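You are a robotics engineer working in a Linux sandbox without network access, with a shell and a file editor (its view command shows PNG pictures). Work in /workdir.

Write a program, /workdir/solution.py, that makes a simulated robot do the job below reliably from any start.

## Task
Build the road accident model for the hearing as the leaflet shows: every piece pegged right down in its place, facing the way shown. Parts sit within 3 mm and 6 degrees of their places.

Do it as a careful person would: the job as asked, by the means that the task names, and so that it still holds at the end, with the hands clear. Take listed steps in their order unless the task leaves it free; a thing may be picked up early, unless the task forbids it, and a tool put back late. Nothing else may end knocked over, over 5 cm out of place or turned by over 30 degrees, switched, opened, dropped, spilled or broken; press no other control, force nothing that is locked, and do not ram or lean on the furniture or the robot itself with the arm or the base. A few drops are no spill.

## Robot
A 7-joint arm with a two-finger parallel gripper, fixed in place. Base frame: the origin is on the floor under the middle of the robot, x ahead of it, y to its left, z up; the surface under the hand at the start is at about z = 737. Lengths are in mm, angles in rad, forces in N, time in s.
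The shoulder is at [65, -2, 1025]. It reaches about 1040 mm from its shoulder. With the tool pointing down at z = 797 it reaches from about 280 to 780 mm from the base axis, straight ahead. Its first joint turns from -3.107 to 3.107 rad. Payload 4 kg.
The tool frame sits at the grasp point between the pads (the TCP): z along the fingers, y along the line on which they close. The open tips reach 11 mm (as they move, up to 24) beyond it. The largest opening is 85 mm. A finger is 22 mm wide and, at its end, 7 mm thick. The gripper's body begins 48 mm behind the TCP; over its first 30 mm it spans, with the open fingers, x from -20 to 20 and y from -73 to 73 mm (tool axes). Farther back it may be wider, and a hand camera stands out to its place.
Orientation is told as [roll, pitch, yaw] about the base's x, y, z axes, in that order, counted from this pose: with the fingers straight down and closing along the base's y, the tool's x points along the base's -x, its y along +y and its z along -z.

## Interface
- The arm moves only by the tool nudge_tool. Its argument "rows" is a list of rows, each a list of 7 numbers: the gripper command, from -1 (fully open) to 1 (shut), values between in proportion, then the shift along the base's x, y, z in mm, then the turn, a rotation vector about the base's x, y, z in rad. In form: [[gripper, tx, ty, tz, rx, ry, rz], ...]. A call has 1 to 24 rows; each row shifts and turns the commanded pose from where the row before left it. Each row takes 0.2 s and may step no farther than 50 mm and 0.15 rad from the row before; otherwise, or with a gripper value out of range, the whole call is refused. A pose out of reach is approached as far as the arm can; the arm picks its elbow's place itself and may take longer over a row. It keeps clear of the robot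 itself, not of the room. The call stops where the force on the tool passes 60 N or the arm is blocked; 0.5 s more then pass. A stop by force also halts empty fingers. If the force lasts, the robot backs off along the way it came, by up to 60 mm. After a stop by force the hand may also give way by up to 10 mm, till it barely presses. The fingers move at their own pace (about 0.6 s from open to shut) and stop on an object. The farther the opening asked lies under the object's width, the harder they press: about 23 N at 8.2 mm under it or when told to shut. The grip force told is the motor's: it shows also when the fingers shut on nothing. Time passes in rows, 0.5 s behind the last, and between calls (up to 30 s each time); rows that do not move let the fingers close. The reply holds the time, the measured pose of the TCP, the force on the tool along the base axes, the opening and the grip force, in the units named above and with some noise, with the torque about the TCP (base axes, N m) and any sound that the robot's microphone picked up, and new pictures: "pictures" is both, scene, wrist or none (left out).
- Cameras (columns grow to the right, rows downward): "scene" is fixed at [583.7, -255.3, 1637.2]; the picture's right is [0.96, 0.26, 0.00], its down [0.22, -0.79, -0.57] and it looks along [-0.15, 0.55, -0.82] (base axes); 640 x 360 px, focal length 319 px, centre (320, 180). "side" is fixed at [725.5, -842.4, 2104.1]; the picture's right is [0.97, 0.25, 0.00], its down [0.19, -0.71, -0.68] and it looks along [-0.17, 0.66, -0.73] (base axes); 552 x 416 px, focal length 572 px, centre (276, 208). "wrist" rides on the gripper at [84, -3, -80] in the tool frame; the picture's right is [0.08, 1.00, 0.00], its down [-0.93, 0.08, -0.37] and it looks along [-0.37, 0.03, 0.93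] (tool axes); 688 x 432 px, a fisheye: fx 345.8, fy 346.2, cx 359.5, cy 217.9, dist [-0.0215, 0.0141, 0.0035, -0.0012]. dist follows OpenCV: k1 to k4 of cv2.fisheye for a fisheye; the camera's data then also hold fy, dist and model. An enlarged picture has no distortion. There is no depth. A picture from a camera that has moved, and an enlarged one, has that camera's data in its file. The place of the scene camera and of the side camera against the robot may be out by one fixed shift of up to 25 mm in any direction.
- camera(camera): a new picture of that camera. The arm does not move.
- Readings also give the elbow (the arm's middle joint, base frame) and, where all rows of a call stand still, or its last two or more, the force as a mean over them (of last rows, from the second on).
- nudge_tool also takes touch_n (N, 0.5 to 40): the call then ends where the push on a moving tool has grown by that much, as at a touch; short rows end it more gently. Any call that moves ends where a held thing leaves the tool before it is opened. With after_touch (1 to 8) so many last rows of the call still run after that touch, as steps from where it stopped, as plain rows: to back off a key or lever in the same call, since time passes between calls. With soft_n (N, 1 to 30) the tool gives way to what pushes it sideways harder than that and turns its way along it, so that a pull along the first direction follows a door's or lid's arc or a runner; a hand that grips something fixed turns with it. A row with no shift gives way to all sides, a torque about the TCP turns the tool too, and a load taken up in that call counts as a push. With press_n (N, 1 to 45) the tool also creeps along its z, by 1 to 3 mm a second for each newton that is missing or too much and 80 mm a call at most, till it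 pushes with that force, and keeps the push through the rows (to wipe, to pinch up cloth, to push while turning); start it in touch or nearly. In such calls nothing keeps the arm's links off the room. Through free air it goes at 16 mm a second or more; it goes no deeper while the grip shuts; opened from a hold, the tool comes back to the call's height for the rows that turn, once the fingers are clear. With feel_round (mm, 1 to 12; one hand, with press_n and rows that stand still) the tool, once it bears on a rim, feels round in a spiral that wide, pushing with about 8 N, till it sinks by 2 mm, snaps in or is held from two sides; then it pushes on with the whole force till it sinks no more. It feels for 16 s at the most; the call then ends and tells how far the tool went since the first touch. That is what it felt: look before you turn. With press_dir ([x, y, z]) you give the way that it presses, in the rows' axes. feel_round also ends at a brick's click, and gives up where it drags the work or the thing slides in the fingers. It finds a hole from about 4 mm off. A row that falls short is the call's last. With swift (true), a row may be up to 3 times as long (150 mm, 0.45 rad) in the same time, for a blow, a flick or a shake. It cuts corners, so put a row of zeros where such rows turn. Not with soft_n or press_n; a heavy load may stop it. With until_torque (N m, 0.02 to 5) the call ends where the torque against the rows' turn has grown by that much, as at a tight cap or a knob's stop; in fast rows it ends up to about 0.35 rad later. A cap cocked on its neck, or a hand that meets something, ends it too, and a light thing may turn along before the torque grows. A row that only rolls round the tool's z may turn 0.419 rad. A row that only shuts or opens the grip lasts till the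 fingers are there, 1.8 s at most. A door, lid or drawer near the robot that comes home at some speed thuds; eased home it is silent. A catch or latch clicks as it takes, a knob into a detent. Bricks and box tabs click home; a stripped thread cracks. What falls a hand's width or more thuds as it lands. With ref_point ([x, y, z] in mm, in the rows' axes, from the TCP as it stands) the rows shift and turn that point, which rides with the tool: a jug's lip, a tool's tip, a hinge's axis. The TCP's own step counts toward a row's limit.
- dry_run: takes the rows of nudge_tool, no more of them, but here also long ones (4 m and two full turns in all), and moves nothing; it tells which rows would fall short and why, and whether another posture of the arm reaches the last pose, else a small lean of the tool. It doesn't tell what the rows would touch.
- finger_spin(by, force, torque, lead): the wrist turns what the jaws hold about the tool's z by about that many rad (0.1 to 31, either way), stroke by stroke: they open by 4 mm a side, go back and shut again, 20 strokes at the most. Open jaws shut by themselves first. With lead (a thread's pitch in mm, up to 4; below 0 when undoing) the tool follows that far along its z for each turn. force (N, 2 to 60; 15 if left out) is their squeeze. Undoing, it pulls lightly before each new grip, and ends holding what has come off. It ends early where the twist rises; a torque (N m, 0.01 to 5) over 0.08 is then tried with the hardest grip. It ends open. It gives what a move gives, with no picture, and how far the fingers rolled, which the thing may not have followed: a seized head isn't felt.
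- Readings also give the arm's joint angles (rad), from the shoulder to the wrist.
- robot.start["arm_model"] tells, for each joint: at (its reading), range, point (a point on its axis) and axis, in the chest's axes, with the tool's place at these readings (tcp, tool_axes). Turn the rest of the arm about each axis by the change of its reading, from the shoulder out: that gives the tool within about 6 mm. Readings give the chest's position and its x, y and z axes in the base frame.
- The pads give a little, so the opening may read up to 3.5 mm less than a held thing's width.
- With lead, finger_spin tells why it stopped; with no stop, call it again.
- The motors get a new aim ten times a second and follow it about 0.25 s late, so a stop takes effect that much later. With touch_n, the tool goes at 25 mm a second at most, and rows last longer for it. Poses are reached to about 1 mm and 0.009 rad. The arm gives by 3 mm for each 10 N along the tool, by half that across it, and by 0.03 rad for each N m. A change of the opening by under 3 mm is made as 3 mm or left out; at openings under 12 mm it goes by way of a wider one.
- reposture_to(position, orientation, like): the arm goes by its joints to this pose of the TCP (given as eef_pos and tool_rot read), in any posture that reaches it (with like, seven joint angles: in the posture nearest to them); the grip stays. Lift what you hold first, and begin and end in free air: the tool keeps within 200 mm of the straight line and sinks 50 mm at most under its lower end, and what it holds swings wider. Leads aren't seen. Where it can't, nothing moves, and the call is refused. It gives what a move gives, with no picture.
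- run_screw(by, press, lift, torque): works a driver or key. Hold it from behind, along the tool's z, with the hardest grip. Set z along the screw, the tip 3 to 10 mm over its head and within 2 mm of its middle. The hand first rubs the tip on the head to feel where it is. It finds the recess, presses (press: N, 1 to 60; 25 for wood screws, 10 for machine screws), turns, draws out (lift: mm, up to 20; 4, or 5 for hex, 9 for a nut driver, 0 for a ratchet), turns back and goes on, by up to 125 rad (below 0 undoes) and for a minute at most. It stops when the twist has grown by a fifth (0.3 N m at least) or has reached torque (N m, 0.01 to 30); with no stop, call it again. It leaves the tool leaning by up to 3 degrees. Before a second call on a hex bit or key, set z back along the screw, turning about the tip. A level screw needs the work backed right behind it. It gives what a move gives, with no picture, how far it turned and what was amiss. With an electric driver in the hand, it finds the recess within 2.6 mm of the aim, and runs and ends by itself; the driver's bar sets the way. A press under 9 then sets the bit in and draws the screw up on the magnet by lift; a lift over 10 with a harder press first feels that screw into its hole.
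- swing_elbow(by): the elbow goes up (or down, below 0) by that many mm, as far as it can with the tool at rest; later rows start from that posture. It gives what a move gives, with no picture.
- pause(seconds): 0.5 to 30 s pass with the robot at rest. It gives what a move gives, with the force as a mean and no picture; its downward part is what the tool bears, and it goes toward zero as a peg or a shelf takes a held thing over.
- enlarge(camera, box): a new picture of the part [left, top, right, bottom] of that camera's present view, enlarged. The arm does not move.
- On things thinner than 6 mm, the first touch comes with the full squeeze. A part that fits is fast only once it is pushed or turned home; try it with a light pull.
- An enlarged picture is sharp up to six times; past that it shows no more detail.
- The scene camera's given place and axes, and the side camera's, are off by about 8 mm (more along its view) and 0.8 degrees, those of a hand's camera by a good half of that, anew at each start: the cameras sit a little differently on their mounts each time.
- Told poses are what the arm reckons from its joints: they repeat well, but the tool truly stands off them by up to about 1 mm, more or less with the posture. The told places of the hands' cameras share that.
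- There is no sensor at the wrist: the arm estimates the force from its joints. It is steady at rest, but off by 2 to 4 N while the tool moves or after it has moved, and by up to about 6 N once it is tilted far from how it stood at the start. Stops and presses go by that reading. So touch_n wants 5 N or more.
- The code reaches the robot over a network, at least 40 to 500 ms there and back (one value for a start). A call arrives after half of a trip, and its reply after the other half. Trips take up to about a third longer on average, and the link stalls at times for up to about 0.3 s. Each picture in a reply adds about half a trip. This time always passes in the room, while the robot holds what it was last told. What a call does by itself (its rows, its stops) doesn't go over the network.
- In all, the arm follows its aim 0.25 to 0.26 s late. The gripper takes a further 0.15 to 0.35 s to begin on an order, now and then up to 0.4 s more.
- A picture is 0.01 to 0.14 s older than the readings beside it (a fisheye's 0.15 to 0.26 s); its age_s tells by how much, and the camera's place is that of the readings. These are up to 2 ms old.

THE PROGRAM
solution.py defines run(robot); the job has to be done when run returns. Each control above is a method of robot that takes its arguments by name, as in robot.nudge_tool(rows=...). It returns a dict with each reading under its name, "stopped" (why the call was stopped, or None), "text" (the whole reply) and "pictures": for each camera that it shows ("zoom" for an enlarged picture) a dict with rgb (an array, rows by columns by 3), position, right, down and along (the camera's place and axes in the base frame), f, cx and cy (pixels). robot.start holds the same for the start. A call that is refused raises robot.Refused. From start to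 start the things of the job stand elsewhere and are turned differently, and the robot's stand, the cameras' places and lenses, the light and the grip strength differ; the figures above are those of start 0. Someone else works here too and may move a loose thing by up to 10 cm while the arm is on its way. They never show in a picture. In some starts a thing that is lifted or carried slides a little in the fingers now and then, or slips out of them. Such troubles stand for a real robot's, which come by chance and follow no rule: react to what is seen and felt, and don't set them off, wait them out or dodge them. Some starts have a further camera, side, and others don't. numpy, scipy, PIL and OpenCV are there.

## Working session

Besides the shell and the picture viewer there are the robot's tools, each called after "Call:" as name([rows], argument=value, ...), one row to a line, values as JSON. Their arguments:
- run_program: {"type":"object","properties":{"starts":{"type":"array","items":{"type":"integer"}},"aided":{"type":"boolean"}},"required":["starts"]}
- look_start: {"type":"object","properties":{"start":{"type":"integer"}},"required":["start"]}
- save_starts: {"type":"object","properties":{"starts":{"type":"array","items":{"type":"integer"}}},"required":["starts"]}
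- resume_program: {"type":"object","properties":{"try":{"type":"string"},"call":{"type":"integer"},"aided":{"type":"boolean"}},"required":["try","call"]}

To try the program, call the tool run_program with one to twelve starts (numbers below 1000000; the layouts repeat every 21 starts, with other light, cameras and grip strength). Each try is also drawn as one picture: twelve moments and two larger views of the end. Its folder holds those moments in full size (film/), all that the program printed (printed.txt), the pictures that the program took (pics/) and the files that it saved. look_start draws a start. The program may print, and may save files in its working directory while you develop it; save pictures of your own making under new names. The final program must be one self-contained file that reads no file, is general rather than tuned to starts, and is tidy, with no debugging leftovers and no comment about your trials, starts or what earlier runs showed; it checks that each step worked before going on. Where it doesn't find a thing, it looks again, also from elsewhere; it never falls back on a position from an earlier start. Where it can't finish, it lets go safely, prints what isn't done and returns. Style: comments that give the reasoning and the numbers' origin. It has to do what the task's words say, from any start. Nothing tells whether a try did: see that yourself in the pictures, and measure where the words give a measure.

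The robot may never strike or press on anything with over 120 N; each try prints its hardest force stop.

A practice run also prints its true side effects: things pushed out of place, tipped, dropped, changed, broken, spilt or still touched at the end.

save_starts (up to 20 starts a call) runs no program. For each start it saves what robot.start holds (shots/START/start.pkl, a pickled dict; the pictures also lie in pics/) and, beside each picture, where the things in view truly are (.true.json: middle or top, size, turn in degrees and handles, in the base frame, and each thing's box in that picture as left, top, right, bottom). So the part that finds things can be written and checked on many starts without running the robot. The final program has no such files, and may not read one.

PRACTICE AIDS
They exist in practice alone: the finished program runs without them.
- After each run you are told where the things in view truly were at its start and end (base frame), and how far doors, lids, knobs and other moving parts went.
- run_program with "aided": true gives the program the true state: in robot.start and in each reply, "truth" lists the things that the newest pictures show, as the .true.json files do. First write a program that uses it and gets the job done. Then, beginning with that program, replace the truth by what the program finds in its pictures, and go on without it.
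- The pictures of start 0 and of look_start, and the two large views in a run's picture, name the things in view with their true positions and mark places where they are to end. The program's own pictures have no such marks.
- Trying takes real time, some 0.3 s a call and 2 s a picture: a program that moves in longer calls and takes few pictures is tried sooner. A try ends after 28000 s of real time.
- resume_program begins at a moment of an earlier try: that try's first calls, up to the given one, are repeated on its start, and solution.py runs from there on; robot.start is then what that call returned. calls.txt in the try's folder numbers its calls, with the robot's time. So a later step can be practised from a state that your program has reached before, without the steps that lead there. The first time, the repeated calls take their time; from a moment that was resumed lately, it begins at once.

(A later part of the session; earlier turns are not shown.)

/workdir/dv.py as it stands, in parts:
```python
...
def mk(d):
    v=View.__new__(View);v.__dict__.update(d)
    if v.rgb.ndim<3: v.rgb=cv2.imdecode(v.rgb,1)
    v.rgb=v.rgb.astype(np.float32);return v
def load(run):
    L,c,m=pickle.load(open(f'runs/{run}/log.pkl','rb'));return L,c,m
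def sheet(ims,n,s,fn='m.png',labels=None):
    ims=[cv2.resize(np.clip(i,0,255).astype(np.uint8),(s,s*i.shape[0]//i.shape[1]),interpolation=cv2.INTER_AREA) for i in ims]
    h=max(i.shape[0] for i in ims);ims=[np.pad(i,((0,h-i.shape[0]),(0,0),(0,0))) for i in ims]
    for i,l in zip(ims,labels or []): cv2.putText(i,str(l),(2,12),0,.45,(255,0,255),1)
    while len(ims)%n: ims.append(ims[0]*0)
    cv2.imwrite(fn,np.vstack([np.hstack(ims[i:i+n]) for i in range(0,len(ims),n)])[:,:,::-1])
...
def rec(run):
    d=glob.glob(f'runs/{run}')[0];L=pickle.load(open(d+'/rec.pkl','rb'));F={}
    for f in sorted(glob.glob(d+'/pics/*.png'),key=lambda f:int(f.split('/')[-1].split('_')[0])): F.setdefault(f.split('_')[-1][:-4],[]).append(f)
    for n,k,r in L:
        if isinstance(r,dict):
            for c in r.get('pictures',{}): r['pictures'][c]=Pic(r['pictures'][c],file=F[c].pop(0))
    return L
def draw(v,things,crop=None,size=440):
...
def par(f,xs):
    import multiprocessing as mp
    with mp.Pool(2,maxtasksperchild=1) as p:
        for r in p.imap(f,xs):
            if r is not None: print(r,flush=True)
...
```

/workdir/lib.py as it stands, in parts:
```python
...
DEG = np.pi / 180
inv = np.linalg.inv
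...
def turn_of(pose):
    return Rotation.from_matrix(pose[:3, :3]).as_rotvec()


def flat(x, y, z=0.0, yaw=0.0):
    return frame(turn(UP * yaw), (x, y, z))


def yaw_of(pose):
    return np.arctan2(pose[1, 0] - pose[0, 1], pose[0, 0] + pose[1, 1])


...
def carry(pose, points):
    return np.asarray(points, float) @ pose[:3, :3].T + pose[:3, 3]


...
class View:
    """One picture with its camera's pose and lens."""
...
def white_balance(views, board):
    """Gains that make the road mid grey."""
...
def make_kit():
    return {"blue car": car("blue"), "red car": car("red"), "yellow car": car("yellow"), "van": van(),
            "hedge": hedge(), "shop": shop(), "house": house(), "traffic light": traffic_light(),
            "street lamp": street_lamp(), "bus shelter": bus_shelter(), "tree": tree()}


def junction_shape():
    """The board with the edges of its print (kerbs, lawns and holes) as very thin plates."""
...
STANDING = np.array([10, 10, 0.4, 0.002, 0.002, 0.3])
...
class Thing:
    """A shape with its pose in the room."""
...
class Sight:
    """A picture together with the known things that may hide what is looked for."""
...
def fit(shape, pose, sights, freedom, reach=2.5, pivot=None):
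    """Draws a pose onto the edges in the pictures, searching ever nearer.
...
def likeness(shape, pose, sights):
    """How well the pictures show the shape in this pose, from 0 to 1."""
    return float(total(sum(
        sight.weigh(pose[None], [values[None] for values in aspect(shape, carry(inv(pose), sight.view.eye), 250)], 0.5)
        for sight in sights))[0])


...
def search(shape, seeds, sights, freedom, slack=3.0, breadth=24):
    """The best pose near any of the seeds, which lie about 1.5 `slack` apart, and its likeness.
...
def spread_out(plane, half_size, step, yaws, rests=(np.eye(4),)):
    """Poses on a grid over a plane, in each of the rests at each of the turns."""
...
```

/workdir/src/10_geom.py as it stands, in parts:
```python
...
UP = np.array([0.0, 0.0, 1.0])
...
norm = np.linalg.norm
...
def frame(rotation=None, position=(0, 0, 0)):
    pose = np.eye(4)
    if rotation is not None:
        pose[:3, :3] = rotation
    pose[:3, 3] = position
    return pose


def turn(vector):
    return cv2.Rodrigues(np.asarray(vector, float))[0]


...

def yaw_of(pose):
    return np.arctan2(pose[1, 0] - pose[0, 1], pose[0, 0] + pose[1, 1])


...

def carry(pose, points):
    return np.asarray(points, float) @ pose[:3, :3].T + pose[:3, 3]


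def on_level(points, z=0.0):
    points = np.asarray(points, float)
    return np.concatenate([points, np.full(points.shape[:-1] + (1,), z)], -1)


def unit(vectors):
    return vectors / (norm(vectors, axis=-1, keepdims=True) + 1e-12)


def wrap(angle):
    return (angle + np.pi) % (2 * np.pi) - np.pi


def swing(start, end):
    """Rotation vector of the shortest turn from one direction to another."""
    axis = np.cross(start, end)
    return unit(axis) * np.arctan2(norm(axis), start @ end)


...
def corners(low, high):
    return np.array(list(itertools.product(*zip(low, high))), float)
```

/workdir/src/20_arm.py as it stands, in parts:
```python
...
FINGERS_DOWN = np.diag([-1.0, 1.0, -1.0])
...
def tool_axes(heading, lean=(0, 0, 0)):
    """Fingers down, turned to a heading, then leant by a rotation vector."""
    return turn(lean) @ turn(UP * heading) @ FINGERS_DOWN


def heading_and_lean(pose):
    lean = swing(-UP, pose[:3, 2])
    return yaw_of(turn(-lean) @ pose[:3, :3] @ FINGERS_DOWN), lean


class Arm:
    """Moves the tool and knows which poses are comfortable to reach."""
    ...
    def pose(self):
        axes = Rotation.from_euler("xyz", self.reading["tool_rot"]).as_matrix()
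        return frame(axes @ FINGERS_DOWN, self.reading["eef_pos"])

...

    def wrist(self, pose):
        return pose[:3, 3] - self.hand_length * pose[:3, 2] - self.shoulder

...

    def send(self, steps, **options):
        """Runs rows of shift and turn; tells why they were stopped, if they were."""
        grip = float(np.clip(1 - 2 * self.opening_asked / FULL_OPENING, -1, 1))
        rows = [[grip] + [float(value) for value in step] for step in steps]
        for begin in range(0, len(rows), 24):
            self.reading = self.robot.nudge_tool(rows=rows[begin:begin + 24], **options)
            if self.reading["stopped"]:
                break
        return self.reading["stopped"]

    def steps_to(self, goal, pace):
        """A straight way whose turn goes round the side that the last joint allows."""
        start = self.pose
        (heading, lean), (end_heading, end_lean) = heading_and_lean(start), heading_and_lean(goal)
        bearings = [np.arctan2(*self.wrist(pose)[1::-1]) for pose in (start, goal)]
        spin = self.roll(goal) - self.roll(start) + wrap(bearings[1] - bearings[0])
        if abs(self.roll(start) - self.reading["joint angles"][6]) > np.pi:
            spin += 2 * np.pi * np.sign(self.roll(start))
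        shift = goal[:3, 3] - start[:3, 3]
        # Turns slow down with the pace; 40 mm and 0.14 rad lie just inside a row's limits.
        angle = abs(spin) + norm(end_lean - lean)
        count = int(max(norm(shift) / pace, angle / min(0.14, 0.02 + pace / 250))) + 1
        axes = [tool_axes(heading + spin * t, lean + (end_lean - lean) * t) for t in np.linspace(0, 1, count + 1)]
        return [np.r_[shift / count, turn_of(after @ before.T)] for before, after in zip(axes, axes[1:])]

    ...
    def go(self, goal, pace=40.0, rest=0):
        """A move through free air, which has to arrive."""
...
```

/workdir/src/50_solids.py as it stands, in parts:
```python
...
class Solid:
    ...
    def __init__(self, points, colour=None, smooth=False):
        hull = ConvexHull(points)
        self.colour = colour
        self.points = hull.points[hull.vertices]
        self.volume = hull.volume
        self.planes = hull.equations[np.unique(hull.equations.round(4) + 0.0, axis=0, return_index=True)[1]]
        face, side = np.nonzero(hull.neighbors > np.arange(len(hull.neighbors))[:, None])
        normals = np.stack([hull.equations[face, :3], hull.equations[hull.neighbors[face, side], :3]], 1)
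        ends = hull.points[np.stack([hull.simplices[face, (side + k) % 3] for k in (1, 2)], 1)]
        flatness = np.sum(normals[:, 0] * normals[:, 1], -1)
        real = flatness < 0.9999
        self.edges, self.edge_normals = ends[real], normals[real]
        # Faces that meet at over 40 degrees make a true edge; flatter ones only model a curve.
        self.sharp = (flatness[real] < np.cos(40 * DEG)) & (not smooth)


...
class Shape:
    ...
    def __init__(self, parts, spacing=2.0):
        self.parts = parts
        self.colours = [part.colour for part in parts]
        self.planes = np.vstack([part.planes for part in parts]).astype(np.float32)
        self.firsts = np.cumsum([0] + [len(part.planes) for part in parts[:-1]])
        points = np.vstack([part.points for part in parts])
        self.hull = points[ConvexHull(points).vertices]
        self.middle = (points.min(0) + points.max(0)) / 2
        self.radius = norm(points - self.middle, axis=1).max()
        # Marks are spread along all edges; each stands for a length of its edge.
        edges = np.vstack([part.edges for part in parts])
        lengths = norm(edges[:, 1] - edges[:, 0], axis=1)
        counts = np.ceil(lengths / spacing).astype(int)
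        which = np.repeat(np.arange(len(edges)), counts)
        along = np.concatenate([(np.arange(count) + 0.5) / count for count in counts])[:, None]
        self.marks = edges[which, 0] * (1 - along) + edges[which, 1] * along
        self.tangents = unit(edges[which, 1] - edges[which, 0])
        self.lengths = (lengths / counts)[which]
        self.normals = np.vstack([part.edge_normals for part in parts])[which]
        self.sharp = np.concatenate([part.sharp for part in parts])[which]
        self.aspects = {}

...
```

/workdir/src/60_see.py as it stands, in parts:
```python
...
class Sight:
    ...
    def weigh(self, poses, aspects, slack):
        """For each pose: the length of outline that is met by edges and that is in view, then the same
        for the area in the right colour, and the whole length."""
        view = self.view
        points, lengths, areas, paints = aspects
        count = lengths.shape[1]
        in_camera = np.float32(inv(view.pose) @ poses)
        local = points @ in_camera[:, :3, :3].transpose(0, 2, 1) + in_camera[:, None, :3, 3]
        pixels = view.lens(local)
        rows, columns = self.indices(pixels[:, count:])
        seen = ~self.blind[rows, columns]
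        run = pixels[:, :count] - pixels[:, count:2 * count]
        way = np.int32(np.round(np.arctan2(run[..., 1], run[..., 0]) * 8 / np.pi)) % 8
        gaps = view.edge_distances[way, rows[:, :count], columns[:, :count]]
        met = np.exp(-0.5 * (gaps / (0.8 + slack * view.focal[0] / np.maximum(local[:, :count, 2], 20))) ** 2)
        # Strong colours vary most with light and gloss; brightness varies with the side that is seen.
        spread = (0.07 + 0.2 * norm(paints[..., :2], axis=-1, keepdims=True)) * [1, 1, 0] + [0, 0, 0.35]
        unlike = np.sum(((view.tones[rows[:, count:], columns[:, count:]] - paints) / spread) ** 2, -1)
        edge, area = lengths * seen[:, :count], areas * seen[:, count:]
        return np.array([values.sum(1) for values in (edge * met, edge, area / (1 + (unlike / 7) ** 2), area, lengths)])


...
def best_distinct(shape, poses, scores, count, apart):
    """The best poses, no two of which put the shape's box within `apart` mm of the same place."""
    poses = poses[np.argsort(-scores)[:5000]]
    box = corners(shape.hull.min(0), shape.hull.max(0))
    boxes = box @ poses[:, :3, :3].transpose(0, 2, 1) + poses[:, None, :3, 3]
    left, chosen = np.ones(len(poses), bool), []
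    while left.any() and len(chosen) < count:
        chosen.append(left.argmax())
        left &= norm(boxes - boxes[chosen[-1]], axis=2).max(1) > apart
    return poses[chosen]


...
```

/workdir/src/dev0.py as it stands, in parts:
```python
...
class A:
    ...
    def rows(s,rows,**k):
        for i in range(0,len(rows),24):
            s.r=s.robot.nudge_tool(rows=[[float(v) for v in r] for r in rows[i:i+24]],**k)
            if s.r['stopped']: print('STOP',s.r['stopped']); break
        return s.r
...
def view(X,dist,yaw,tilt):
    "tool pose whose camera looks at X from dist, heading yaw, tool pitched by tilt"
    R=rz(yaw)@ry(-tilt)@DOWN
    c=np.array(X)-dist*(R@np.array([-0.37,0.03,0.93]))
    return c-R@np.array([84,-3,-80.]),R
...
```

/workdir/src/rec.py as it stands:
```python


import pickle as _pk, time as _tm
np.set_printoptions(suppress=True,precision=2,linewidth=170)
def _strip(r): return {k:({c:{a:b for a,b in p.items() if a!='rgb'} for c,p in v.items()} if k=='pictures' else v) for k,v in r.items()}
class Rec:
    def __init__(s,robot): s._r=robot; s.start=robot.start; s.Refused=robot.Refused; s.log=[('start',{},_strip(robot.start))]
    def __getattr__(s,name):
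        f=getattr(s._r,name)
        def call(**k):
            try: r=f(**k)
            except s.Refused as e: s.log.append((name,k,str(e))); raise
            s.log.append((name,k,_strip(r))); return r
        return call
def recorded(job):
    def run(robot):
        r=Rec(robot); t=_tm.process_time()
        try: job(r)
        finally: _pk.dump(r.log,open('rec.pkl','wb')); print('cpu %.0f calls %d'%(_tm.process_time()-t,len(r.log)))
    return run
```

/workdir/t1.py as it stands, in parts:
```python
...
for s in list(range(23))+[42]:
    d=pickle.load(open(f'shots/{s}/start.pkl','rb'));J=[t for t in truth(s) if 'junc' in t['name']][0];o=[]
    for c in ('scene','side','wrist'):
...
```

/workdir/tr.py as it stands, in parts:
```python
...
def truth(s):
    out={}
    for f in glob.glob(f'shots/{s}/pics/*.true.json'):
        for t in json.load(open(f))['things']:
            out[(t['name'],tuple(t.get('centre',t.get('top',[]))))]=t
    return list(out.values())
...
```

```bash
cd /workdir && cat > t4.py <<'E'
from dv import *
K=make_kit();L,c,m=load('008_start6');board=[k['board'] for t,d,k in L if 'board' in k][0]@flat(-.35,-.45)
g=white_balance([mk(d) for t,d,k in L[:5]],board);J=junction_shape();ims=[];lab=[]
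HELD=np.array([15,.5,15,.01,.4,.01])
for t,d,k in L:
    if t in('cal','scene','end'): continue
    v=mk(d);v.gain=g;kind=K[k['name']];S=[Sight(v)];p0=k['pose']
    if t=='above': print('\n'+k['name'],end=' ')
    if t in('above','near','set','grip'):
        sc,p=search(kind.shape,p0[None],S,STANDING,3,8);e=inv(p0)@p
        print(f'{t} {sc:.2f} {e[:3,3].round(1)} {yaw_of(e)/DEG:.1f} |',end=' ')
        if t=='grip': held=inv(v.tool)@p
    if t in('grip','lift','hover','down'):
        p0=v.tool@held
        p=fit(kind.shape,p0,S,HELD,3,v.tool);sc=likeness(kind.shape,p,S);e=inv(v.tool)@p
        print(f'\n    {t} {sc:.2f} {(e-held)[:3,3].round(1)} {(turn_of(e@inv(held))/DEG).round(1)}',end=' ')
        if t=='hover':
            S=[Sight(v,[Thing(kind.shape,p)])];b=fit(J,board,S,np.array([3,3,1,.001,.001,.005]),2);print('board %.2f'%likeness(J,b,S),(b@inv(board)@p0-p0)[:3,3],end='')
        if t=='lift': ims.append(draw(v,[(kind.shape,p)],carry(p,kind.shape.hull),270));lab.append(k['name'])
sheet(ims,6,240,labels=lab)
E
time python3 t4.py
```

```text
blue car above 0.94 [-1.   1.1 -0.1] -0.1 | near 0.91 [-0.9  0.7  0. ] 0.0 | grip 0.82 [-1.   0.2 -0.1] -0.2 | 
    grip 0.81 [ 0.2  0.1 -0.2] [-0.1  0.1  0.1] 
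    lift 0.80 [-0.1  0.1  0.1] [-0.1  0.   0. ] 
    hover 0.71 [-0.6 -0.   0.8] [ 0.  -0.4  0. ] board 0.82 [0.09 0.35 0.47]
    down 0.78 [-0.1  0.1 -0.4] [-0.1  0.3  0.2] set 0.91 [-0.1  0.  -0.1] -0.2 | 
red car above 0.89 [-1.2 -0.1 -0.3] -0.4 | near 0.84 [-1.3 -0.5 -0.1] -0.4 | grip 0.76 [-0.8 -0.4  0.1] -0.4 | 
    grip 0.76 [ 0. -0.  0.] [0.1 0.1 0. ] 
    lift 0.77 [ 0.1 -0.1 -0. ] [ 0.1  0.1 -0.1] 
    hover 0.72 [-0.1 -0.1  0.2] [0.1 0.1 0.1] board 0.62 [-0.37 -0.64  1.05]
    down 0.79 [ 0.2 -0.  -0.2] [-0.   0.3 -0.1] set 0.88 [-0.3 -0.5 -0.2] -0.3 | 
yellow car above 0.94 [-0.1 -0.4 -0.1] -0.6 | near 0.93 [-0.5 -0.4  0.3] -0.6 | grip 0.80 [-0.5 -0.1 -0.1] -1.0 | 
    grip 0.81 [ 0.3  0.  -0.3] [0.  0.2 0. ] 
    lift 0.84 [ 0.2 -0.  -0.2] [0.1 0.1 0. ] 
    hover 0.72 [-0.2 -0.   0.1] [-0.   0.  -0.1] board 0.66 [0.38 0.69 0.63]
    down 0.81 [ 0.2 -0.  -0.4] [ 0.1 -0.1 -0.1] set 0.92 [-0.1 -0.9 -0.5] -0.9 | 
van above 0.87 [-1.4  0.7  0. ] -0.2 | near 0.85 [-1.   0.3 -0.2] -0.1 | grip 0.85 [-1.4 -0.  -0.3] 0.1 | 
    grip 0.86 [ 0.2  0.1 -0. ] [-0.2  0.2 -0. ] 
    lift 0.88 [0.1 0.2 0.1] [-0.2  0.2 -0.1] 
    hover 0.84 [-0.2  0.1  0.2] [-0.2 -0.2  0.1] board 0.60 [-0.71 -1.52  0.39]
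    down 0.87 [-0.2  0.1 -0.2] [-0.1  0.   0.1] set 0.94 [-0.5  1.3 -0.3] -0.4 | 
hedge above 0.99 [-0.6  0.8  0.1] -0.2 | near 0.99 [-0.6  0.8 -0. ] -0.2 | grip 0.71 [-0.9  0.5  0. ] -0.5 | 
    grip 0.70 [ 0.5  0.  -0.6] [ 0.1  0.5 -0. ] 
    lift 0.72 [ 0.1  0.  -0.3] [ 0.  -0.1  0. ] 
    hover 0.67 [-0.4 -0.1  4.1] [-0.1 -0.5  0.2] board 0.57 [-0.79 -0.09  1.16]
    down 0.74 [0.2 0.  3. ] [-0.1  0.   0.1] set 0.99 [-0.2  0.6  0.2] -0.4 | 
shop above 0.96 [ 0.2 -1.  -0.5] -0.5 | near 0.96 [ 0.5 -0.8 -0.2] -0.4 | grip 0.82 [ 0.1 -0.7 -0.2] -0.5 | 
    grip 0.83 [0.1 0.  0. ] [-0.1  0.3 -0. ] 
    lift 0.18 [-5.1  0.1 -3. ] [-0.  -6.2 -0. ] 
    hover 0.08 [-4.4 -0.1  2.5] [ 0.1 -0.6 -0.1] board 0.45 [0.36 0.69 0.81]
    down 0.11 [ 8.3 -0.1  0.2] [ 0.2  8.  -0.4] set 0.11 [-5.6  6.   0.1] 0.0 | 
house above 0.90 [-1.  -0.4 -0.8] -0.3 | near 0.88 [-0.9 -0.7 -0.6] -0.2 | grip 0.76 [-0.4 -0.5  0.2] -0.4 | 
    grip 0.76 [ 0.5  0.1 -0.2] [-0.1  0.4 -0.1] 
    lift 0.83 [-0.2 -0.   0.2] [-0.1  0.1 -0.1] 
    hover 0.86 [-0.5 -0.1  0.6] [0.1 0.  0.1] board 0.47 [-1.49 -0.36  1.07]
    down 0.84 [-0.8 -0.1  0.3] [ 0.  -0.5  0.2] set 0.95 [-1.1 -1.2 -0.5] -0.2 | 
traffic light above 0.89 [-2.   0.1  0.1] -0.2 | near 0.90 [-1.2 -0.2 -0.3] 0.1 | grip 0.84 [-0.7 -0.6 -0.3] -0.7 | 
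    grip 0.84 [ 0.5  0.  -0.7] [ 0.  -0.1 -0. ] 
    lift 0.85 [ 0.5  0.1 -0.4] [-0.1  0.1 -0.1] 
    hover 0.77 [-0.   0.2  0.2] [-0.1  0.1 -0. ] board 0.54 [-0.47  0.21  0.61]
    down 0.86 [-0.   0.3 -0.3] [-0.2 -0.2 -0.1] set 0.88 [-0.9 -0.1  0.1] -0.3 | 
street lamp above 0.97 [ 0.8 -1.  -0.3] -0.5 | near 0.95 [ 0.2 -0.4  0. ] -0.3 | grip 0.73 [ 0.5 -0.3 -0.2] -0.4 | 
    grip 0.73 [ 0.6  0.  -1.1] [-0.  0.  0.] 
    lift 0.74 [ 1.1  0.2 -1. ] [-0.1  0.3  0. ] 
    hover 0.64 [ 0.4 -0.1  2. ] [0.1 0.5 0.1] board 0.34 [-0.33 -0.88  1.3 ]
    down 0.61 [-3.9  1.1 -5. ] [-0.5 -3.1 -0.2] set 0.89 [-0.1 -0.4  0.2] 0.7 | 
bus shelter above 0.91 [-0.5 -0.5 -0.2] -0.3 | near 0.80 [-0.2 -0.4 -0.2] -0.2 | grip 0.68 [ 1.5 -0.8 -0.2] -0.5 | 
    grip 0.70 [-0.5 -0.3  0.4] [ 0.1 -0.2  0. ] 
    lift 0.76 [ 0.9  0.1 -0.3] [-0.   0.9 -0.1] 
    hover 0.74 [1.8 0.1 2.8] [-0.1  1.7  0. ] board 0.45 [ 0.05 -1.1   1.17]
    down 0.68 [ 0.6  0.3 -0.4] [-0.1  0.6 -0.1] set 0.73 [-0.3  1.8 -0.6] -0.2 | 
tree above 0.94 [ 1.   1.5 -0.6] -1.3 | near 0.95 [ 0.6  1.3 -0.5] -3.3 | grip 0.65 [0.7 0.1 0. ] 2.9 | 
    grip 0.68 [-0.3 -0.1 -0.1] [ 0.2 -0.4  0. ] 
    lift 0.70 [-0.3 -0.6  0. ] [ 0.5 -0.3 -0. ] 
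    hover 0.70 [ 0.3 -0.2  0.2] [ 0.2  0.5 -0. ] board 0.59 [ 0.61 -0.19  1.39]
    down 0.77 [-1.1  0.6 -3.4] [-0.6 -1.1 -0. ] set 0.92 [ 1.4 -0.1 -0.5] -1.6 | 
tree above 0.93 [-0.2 -0.7 -0.6] -10.8 | near 0.94 [ 0.1 -0.8 -0.3] -9.4 | grip 0.75 [-0.   0.   0.1] -3.3 | 
    grip 0.81 [-0.2 -0.5  0.4] [ 0.5  0.1 -0. ] 
    lift 0.79 [-0.6 -0.5  0.3] [ 0.5 -0.5 -0. ] 
    hover 0.78 [-0.8 -0.4  0.6] [ 0.6 -0.3  0. ] board 0.35 [1.33 0.2  1.6 ]
    down 0.80 [-0.1 -0.1  0.1] [ 0.2  0.2 -0. ] set 0.93 [ 0.9  0.3 -0.1] -0.7 | 
real	0m16.185s
user	0m15.324s
sys	0m0.618s
```

View /workdir/m.png

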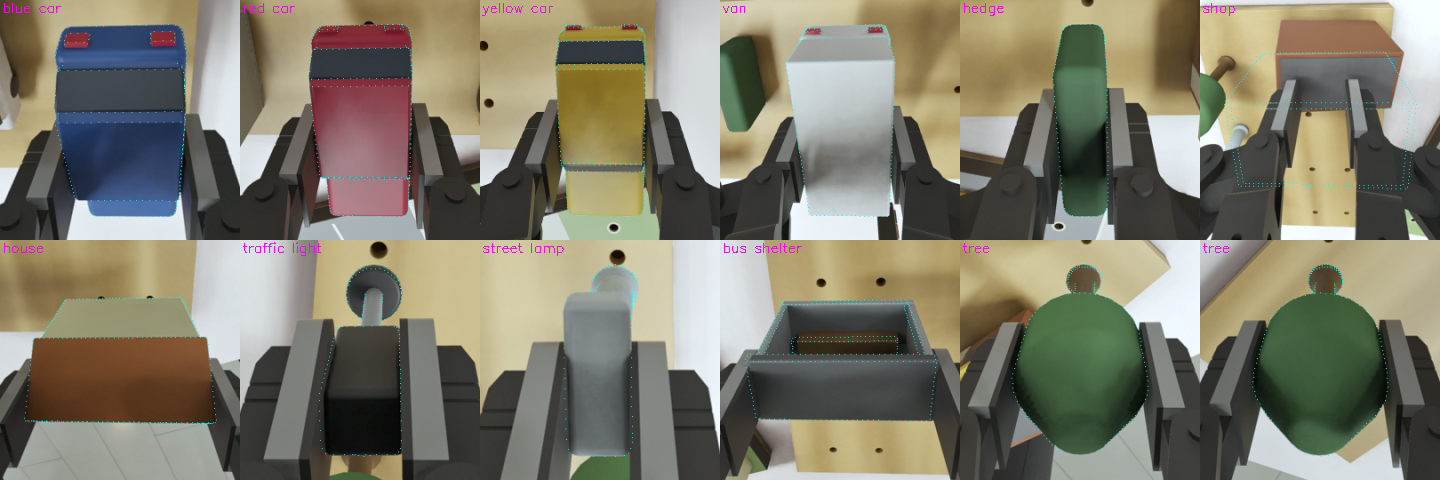

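```bash
cd /workdir && grep -a -A6 "== shop" runs/008_start6/printed.txt | cut -c1-200 | head -5
python3 - <<'E'
s=open('src/10_geom.py').read()
s=s.replace('''def yaw_of(pose):
    return np.arctan2(pose[1, 0] - pose[0, 1], pose[0, 0] + pose[1, 1])
''','''def yaw_of(poses):
    """The turn about z that is left when any lean is taken out."""
    return np.arctan2(poses[..., 1, 0] - poses[..., 0, 1], poses[..., 0, 0] + poses[..., 1, 1])
''').replace('''def carry(pose, points):
    return np.asarray(points, float) @ pose[:3, :3].T + pose[:3, 3]
''','''def carry(pose, points):
    return np.asarray(points, float) @ pose[:3, :3].T + pose[:3, 3]


def carry_each(poses, points):
    poses = np.float32(poses)
    return np.float32(points) @ poses[:, :3, :3].transpose(0, 2, 1) + poses[:, None, :3, 3]


def dot(a, b):
    return np.sum(a * b, -1)
''')
open('src/10_geom.py','w').write(s)
s=open('src/60_see.py').read()
s=s.replace('''        in_camera = np.float32(inv(view.pose) @ poses)
        local = points @ in_camera[:, :3, :3].transpose(0, 2, 1) + in_camera[:, None, :3, 3]
''','''        local = carry_each(inv(view.pose) @ poses, points)
''').replace('''    box = corners(shape.hull.min(0), shape.hull.max(0))
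    boxes = box @ poses[:, :3, :3].transpose(0, 2, 1) + poses[:, None, :3, 3]
''','''    boxes = carry_each(poses, shape.box)
''')
open('src/60_see.py','w').write(s)
s=open('src/50_solids.py').read()
s=s.replace('''        self.middle = (points.min(0) + points.max(0)) / 2
''','''        self.box = corners(points.min(0), points.max(0))
        self.middle = self.box.mean(0)
''').replace("np.sum(normals[:, 0] * normals[:, 1], -1)","dot(normals[:, 0], normals[:, 1])")
open('src/50_solids.py','w').write(s)
s=open('src/20_arm.py').read()
s=s.replace('''def heading_and_lean(pose):
    lean = swing(-UP, pose[:3, 2])
    return yaw_of(turn(-lean) @ pose[:3, :3] @ FINGERS_DOWN), lean
''','''def heading_of(poses):
    return yaw_of(poses[..., :3, :3] @ FINGERS_DOWN)
''')
a=s.index('    def wrist(self');b=s.index('    def send(')
s=s[:a]+'''    def wrist(self, poses):
        return poses[..., :3, 3] - self.hand_length * poses[..., :3, 2]

    def bearing(self, points):
        return np.arctan2(points[..., 1] - self.shoulder[1], points[..., 0] - self.shoulder[0])

    def roll(self, poses):
        """The hand's turn against the arm's plane; the last joint's stops lie near +-pi."""
        return wrap(heading_of(poses) - self.bearing(self.wrist(poses)) + np.pi)

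    def strain(self, poses):
        """0 for an easy pose, rising towards the joints' limits, infinite beyond them."""
        wrist = self.wrist(poses) - self.shoulder
        span = norm(wrist, axis=-1)
        slack = self.upper_arm + self.forearm - span
        # With the elbow up, the forearm dips below the shoulder-wrist line by the law of cosines.
        cosine = (span ** 2 + self.forearm ** 2 - self.upper_arm ** 2) / (2 * span * self.forearm)
        slope = (np.arcsin(wrist[..., 2] / span) - np.arccos(np.clip(cosine, -1, 1)))[..., None]
        outward = unit(wrist * [1, 1, 0])
        forearm = outward * np.cos(slope) + UP * np.sin(slope)
        hinge = unit(np.cross(forearm, poses[..., :3, 2]))
        bend, twist, roll = np.arccos(np.clip(
            [dot(forearm, poses[..., :3, 2]), dot(hinge, np.cross(UP, outward)), -dot(hinge, poses[..., :3, 1])], -1, 1))
        self.parts = slack, bend, twist, roll, self.roll(poses), span
        roll = np.maximum(roll, abs(self.roll(poses)))
        # The wrist bends to 2.04 and rolls to 3.05; a straight wrist is singular.
        near = np.array([(40 - slack) / 28, (330 - span) / 40, (0.6 - bend) / 0.3, (bend - 1.75) / 0.2,
                         (roll - 2.4) / 0.45, (twist - 0.9) / 0.6])
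        return np.where(near.max(0) < 1, np.sum(np.maximum(near, 0) ** 2, 0), np.inf)

'''+s[b:]
a=s.index('    def steps_to(');b=s.index('    def go(')
s=s[:a]+'''    def way(self, start, goal, pace):
        """Poses a row apart on a straight way, whose turn goes round the side that the last joint allows."""
        ends = np.array([start, goal])
        lean, end_lean = (swing(-UP, pose[:3, 2]) for pose in ends)
        spin = (np.diff(self.roll(ends)) + wrap(np.diff(self.bearing(self.wrist(ends)))))[0]
        # The arm aims at whole millimetres, so shifts by whole millimetres end nearest to the goal.
        shift = np.round(goal[:3, 3] - start[:3, 3])
        # Turns slow down with the pace; 40 mm and 0.14 rad lie just inside a row's limits.
        angle = abs(spin) + norm(end_lean - lean)
        count = int(max(norm(shift) / pace, angle / min(0.14, 0.02 + pace / 250))) + 1
        return np.array([frame(tool_axes(heading_of(start) + spin * t, lean + (end_lean - lean) * t),
                               start[:3, 3] + shift * t) for t in np.linspace(0, 1, count + 1)])

    def move(self, goal, pace=40.0, rest=0, **options):
        """Goes towards a pose at `pace` mm a row, then stands still for `rest` rows."""
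        way = self.way(self.pose, goal, pace)
        steps = [np.r_[(after - before)[:3, 3], turn_of(after @ inv(before))] for before, after in zip(way, way[1:])]
        return self.send(steps + [np.zeros(6)] * rest, **options)

'''+s[b:]
open('src/20_arm.py','w').write(s)
E
cat > src/dev3.py <<'E'
@recorded
def run(robot):
    arm=Arm(robot);R=np.random.default_rng(1);az=.62;home=frame(tool_axes(az-np.pi),arm.shoulder*[1,1,0]+[520*np.cos(az),520*np.sin(az),930]);arm.go(home);D=[];X=[]
    def rnd(r0,r1,z0,z1,l0):
        a=az+R.uniform(-.15,.15);r=R.uniform(r0,r1);b=R.uniform(0,6.28);l=R.uniform(l0,75)*DEG
        return frame(tool_axes(R.uniform(0,6.28),[l*np.cos(b),l*np.sin(b),0]),arm.shoulder*[1,1,0]+[r*np.cos(a),r*np.sin(a),R.uniform(z0,z1)])
    while len(D)<500:
        P=rnd(380,850,760,900,0);arm.strain(P)
        if arm.parts[0]<-5: continue
        w=arm.way(arm.pose,P,40);w=w[np.linspace(0,len(w)-1,7).astype(int)]
        r=robot.dry_run(rows=[[-1,*map(float,(b-a)[:3,3]),*map(float,turn_of(b@inv(a)))] for a,b in zip(w,w[1:])]);D.append((P,r['text']))
    while len(X)<40:
        P=rnd(500,600,930,950,35);arm.strain(P);p=arm.parts
        if p[0]<60 or p[5]<300 or abs(p[4])>2.6 or p[1]>1.9: continue
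        s=arm.move(P);e=inv(P)@arm.pose;j=arm.reading['joint angles'];s2=arm.move(home)
        X.append((P,s,norm(e[:3,3]),norm(turn_of(e)),j,s2,arm.reading['joint angles']))
    _pk.dump((D,X),open('reach.pkl','wb'))
E
./build.sh src/rec.py src/dev3.py
```

```text
== shop 0.055157879890104095 (270, 0)
None [ 0.6 -0.1 -1.4] 85.3
grip 76.0 19.7 [ 0.9  1.  -2.1] [-0.3  0.2 -0. ]
 lift 3 [ 1.2 -0.9 -2.8] lift 6 [ 1.3 -1.5 -2.4]
 holes 8 [-0.69  0.72  0.61] [-0.28 -0.17 14.28]
```

Call:
run_program(starts=[14], aided=true)

```text
start 14: the program ran to its end; ended at 550 s after 585 calls; force stops 0; side effects: none; picture: runs/010_start14/film.png
truly, at the start (base frame, mm): junction board middle [439.0, 354.0, 757.0], turned -55.0 degrees; blue model car middle [714.0, 158.0, 775.0], turned 138.0 degrees; model van middle [145.0, 568.0, 782.0], turned 110.0 degrees; model hedge middle [220.0, 595.0, 779.0], turned 110.0 degrees; model shop middle [292.0, 621.0, 787.0], turned -70.0 degrees; model traffic light middle [95.0, 648.0, 798.0], turned 6.0 degrees; model street lamp middle [162.0, 672.0, 813.0], turned -70.0 degrees; model tree middle [245.0, 702.0, 802.0], turned 84.0 degrees; yellow model car middle [69.0, 541.0, 775.0], turned -71.0 degrees; red model car middle [660.0, 99.0, 775.0], turned 138.0 degrees; model bus shelter middle [768.0, 217.0, 784.0], turned 138.0 degrees; model house middle [822.0, 276.0, 794.0], turned 138.0 degrees; model traffic light middle [769.0, 81.0, 798.0], turned 50.0 degrees; model tree middle [823.0, 140.0, 802.0], turned -17.0 degrees; peg board middle [172.0, 610.0, 757.0], turned -70.0 degrees
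truly, at the end (base frame, mm): junction board middle [439.0, 354.0, 757.0], turned -55.0 degrees; blue model car middle [714.0, 158.0, 775.0], turned 138.0 degrees; model van middle [145.0, 568.0, 782.0], turned 110.0 degrees; model hedge middle [220.0, 595.0, 779.0], turned 110.0 degrees; model shop middle [292.0, 621.0, 787.0], turned -70.0 degrees; model traffic light middle [95.0, 648.0, 798.0], turned 6.0 degrees; model street lamp middle [162.0, 672.0, 813.0], turned -70.0 degrees; model tree middle [245.0, 702.0, 802.0], turned 84.0 degrees; yellow model car middle [69.0, 541.0, 775.0], turned -71.0 degrees; red model car middle [660.0, 99.0, 775.0], turned 138.0 degrees; model bus shelter middle [768.0, 217.0, 784.0], turned 138.0 degrees; model house middle [822.0, 276.0, 794.0], turned 138.0 degrees; model traffic light middle [769.0, 81.0, 798.0], turned 50.0 degrees; model tree middle [823.0, 140.0, 802.0], turned -17.0 degrees; peg board middle [763.0, 167.0, 757.0], turned -42.0 degrees; leaflet middle [752.0, 575.0, 880.0], turned -45.0 degrees
cpu 2 calls 586
```

```bash
cd /workdir && cat > t5.py <<'E'
from dv import *
import types,re
D,X=pickle.load(open('runs/010_start14/reach.pkl','rb'));arm=Arm(types.SimpleNamespace(start=pickle.load(open('shots/14/start.pkl','rb'))))
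print('slack bend twist roll hroll span')
n=0
for P,t in D:
    s=arm.strain(P);p=np.array(arm.parts);ok=t.startswith('every')
    r=p[3] if p[2]<np.pi/2 else np.pi-p[3]
    easy=p[0]>6 and p[5]>280 and p[1]<2 and abs(p[4])<2.9 and r<2.9
    n+=ok and not easy
    if easy and not ok: print(p,s,t[18:110])
print(n,sum(t.startswith('every') for P,t in D),sum(np.isfinite(arm.strain(P)) for P,t in D))
for P,s,a,b,j,s2,j2 in X:
    arm.strain(P);p=np.array(arm.parts)
    if p[2]>1.3 or s or s2: print(p[1:5],(s or '')[:50],round(a),round(b,2),np.array(j)[[2,4,5,6]],(s2 or '')[:50],np.array(j2)[[2,4,5,6]])
E
python3 t5.py
```

```text
slack bend twist roll hroll span
82 477 311
[1.2  2.25 2.75 1.32]  1 0.0 [-1.36 -0.16 -0.61  2.01]  [ 0.49 -0.3   1.17  0.24]
[ 0.44  1.85  1.95 -0.24]  1 0.0 [ 0.83 -0.15 -0.09 -0.1 ]  [ 0.45 -0.27  1.16  0.22]
[ 0.33  2.48  1.8  -2.07]  1 0.0 [-0.15 -0.76 -0.37 -1.21]  [ 0.46 -0.29  1.16  0.23]
[1.17 2.09 0.21 1.78]  2 0.01 [ 0.33  2.13  1.   -0.33]  [-0.04  0.02  1.14 -0.01]
[ 1.34  1.43  0.18 -0.78]  1 0.01 [-0.47 -1.18  1.03  0.1 ]  [-0.06  0.04  1.13 -0.02]
[1.07 1.49 0.95 0.24]  1 0.01 [ 0.47  1.34  0.8  -0.89]  [-0.04  0.03  1.13 -0.01]
[ 0.37  2.38  2.74 -0.44]  0 0.0 [ 0.69  0.16 -0.27 -0.62]  [-0.1   0.06  1.13 -0.04]
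[ 0.95  1.79  2.15 -2.55]  3 0.0 [ 1.28 -0.04 -0.05 -2.59]  [-0.14  0.08  1.14 -0.06]
[ 0.63  1.44  1.36 -2.59]  3 0.01 [-0.07 -1.42  0.59 -1.37]  [-0.14  0.1   1.14 -0.07]
[ 1.08  1.49  1.6  -0.37]  1 0.01 [ 0.8   1.23  0.58 -1.45]  [-0.13  0.09  1.14 -0.07]
[0.44 2.7  2.17 0.49]  0 0.0 [ 0.87  0.4  -0.43  0.04]  [-0.21  0.13  1.13 -0.1 ]
[0.93 1.74 2.94 1.45]  1 0.01 [-1.21  0.11  0.01  1.47]  [-0.15  0.09  1.13 -0.08]
[0.37 2.57 2.16 1.62]  1 0.0 [-0.14  0.45 -0.34  1.13]  [-0.13  0.08  1.13 -0.07]
```

```bash
cd /workdir && cat > t5.py <<'E'
from dv import *
import types,re
D,X=pickle.load(open('runs/010_start14/reach.pkl','rb'));arm=Arm(types.SimpleNamespace(start=pickle.load(open('shots/14/start.pkl','rb'))))
for P,t in D:
    s=arm.strain(P);p=np.array(arm.parts);ok=t.startswith('every')
    if not ok and p[5]>250 or p[0]<12: print(p.round(1),re.sub(r'\(1 is.*?\)','',t[t.find('(')+8:])[:60])
print(arm.upper_arm,arm.forearm,arm.hand_length)
def f(s):
    d=pickle.load(open(f'shots/{s}/start.pkl','rb'));v=View(d['pictures']['scene']);v.tool=flat(0,0,-5000);J=junction_shape();t0=time.time()
    br=v.rgb.reshape(-1,3);v.gain=np.float32(190/np.percentile(br,90,axis=0))
    sc,p=search(J,spread_out(flat(400,0,755),(450,800),25,np.arange(0,360,8)*DEG),[Sight(v)],np.array([40,40,20,.002,.002,.3]),16,48)
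    from tr import truth
    t=[t for t in truth(s) if t['name']=='junction board'][0]
    return f"{s} {sc:.2f} e{norm(p[:2,3]-t['centre'][:2]):.0f} {wrap(yaw_of(p)-t['yaw']*DEG)/DEG:.0f} t{time.time()-t0:.0f} |"
par(f,range(21))
E
python3 t5.py | tr '\n' ' ' | sed 's/\[/\n[/g'
```

```text
[  9.4   1.1   0.3   0.2   0.3 725.7] ow is in reach 
[  7.4   1.5   1.1   1.4   1.6 727.7] ow is in reach 
[  3.6   1.7   0.    2.9   2.9 731.5] ow is in reach 
[  9.4   1.4   0.7   1.3   1.4 725.7] ow is in reach 
[ 11.9   1.4   0.1   1.4   1.4 723.2] ow is in reach 
[  2.6   1.7   0.    2.9   2.9 732.5] ow is in reach 
[  4.    1.6   0.    1.1  -1.1 731.2] ow is in reach 
[ 34.5   2.3   0.5   0.2  -0.3 700.6] joint 6 at its end ; short by 16.0 mm and 0.175 rad; no clea 
[  4.9   1.4   0.3   0.8  -0.8 730.2] ow is in reach 
[  3.3   1.6   0.    2.5  -2.5 731.8] ow is in reach 
[  6.3   1.6   0.2   0.7   0.7 728.8] ow is in reach 
[ -0.6   2.3   0.3   1.4  -1.5 735.7] joint 6 at its end ; short by 5.0 mm and 0.07 rad; no clear  
[  0.3   2.3   0.5   1.4   1.2 734.9] joint 6 at its end ; short by 11.0 mm and 0.14 rad; no clear 
[  7.3   2.3   0.6   0.7   0.9 727.8] joint 6 at its end ; short by 16.0 mm and 0.209 rad; no clea 
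[  2.7   1.7   0.1   1.7  -1.7 732.4] ow is in reach 
[  8.6   1.9   0.2   1.7   1.7 726.5] ow is in reach 
[ 39.7   2.3   0.3   0.6   0.6 695.4] joint 6 at its end ; short by 27.0 mm and 0.297 rad; no clea 
[  0.8   2.    0.2   2.4  -2.4 734.3] ow is in reach 
[  1.4   1.7   0.    1.2  -1.2 733.8] ow is in reach 
[ -3.4   1.8   0.4   0.9   0.9 738.6] ow is in reach 
[ -1.1   2.4   0.8   0.7   0.3 736.2] joint 6 at its end ; short by 6.0 mm and 0.192 rad; no clear 
[  9.1   1.8   0.4   1.1  -1.1 726.1] ow is in reach 
[  9.7   1.5   0.    2.5   2.5 725.5] ow is in reach 
[  1.6   2.2   0.7   1.1   1.4 733.6] joint 6 at its end ; short by 4.0 mm and 0.087 rad; no clear 
[  7.5   1.5   0.3   1.   -1.  727.6] ow is in reach 
[ 48.4   2.2   0.2   0.5  -0.5 686.7] joint 6 at its end ; short by 28.0 mm and 0.227 rad; no clea 
[  1.7   1.7   0.1   2.8   2.8 733.4] ow is in reach 
[ 10.1   1.8   0.    2.3   2.3 725. ] ow is in reach 
[  4.1   1.8   0.4   1.8   1.7 731. ] ow is in reach 
[  6.4   1.9   0.5   1.7  -1.6 728.7] ow is in reach 420.7428074251537 314.3795953938486 309.50006462034867 0 0.74 e7 -0 t4 | 1 0.78 e31 0 t4 | 2 0.80 e21 -1 t4 | 3 0.77 e8 -0 t4 | 4 0.74 e9 1 t5 | 5 0.80 e2 0 t5 | 6 0.82 e4 -0 t4 | 7 0.86 e17 -1 t4 | 8 0.73 e20 0 t4 | 9 0.76 e12 -0 t4 | 10 0.73 e15 1 t4 | 11 0.76 e16 0 t4 | 12 0.80 e6 -0 t5 | 13 0.84 e25 1 t4 | 14 0.78 e13 0 t4 | 15 0.83 e17 -0 t5 | 16 0.81 e26 -1 t5 | 17 0.77 e5 0 t5 | 18 0.79 e11 1 t5 | 19 0.81 e20 1 t5 | 20 0.83 e13 0 t5 | 
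```

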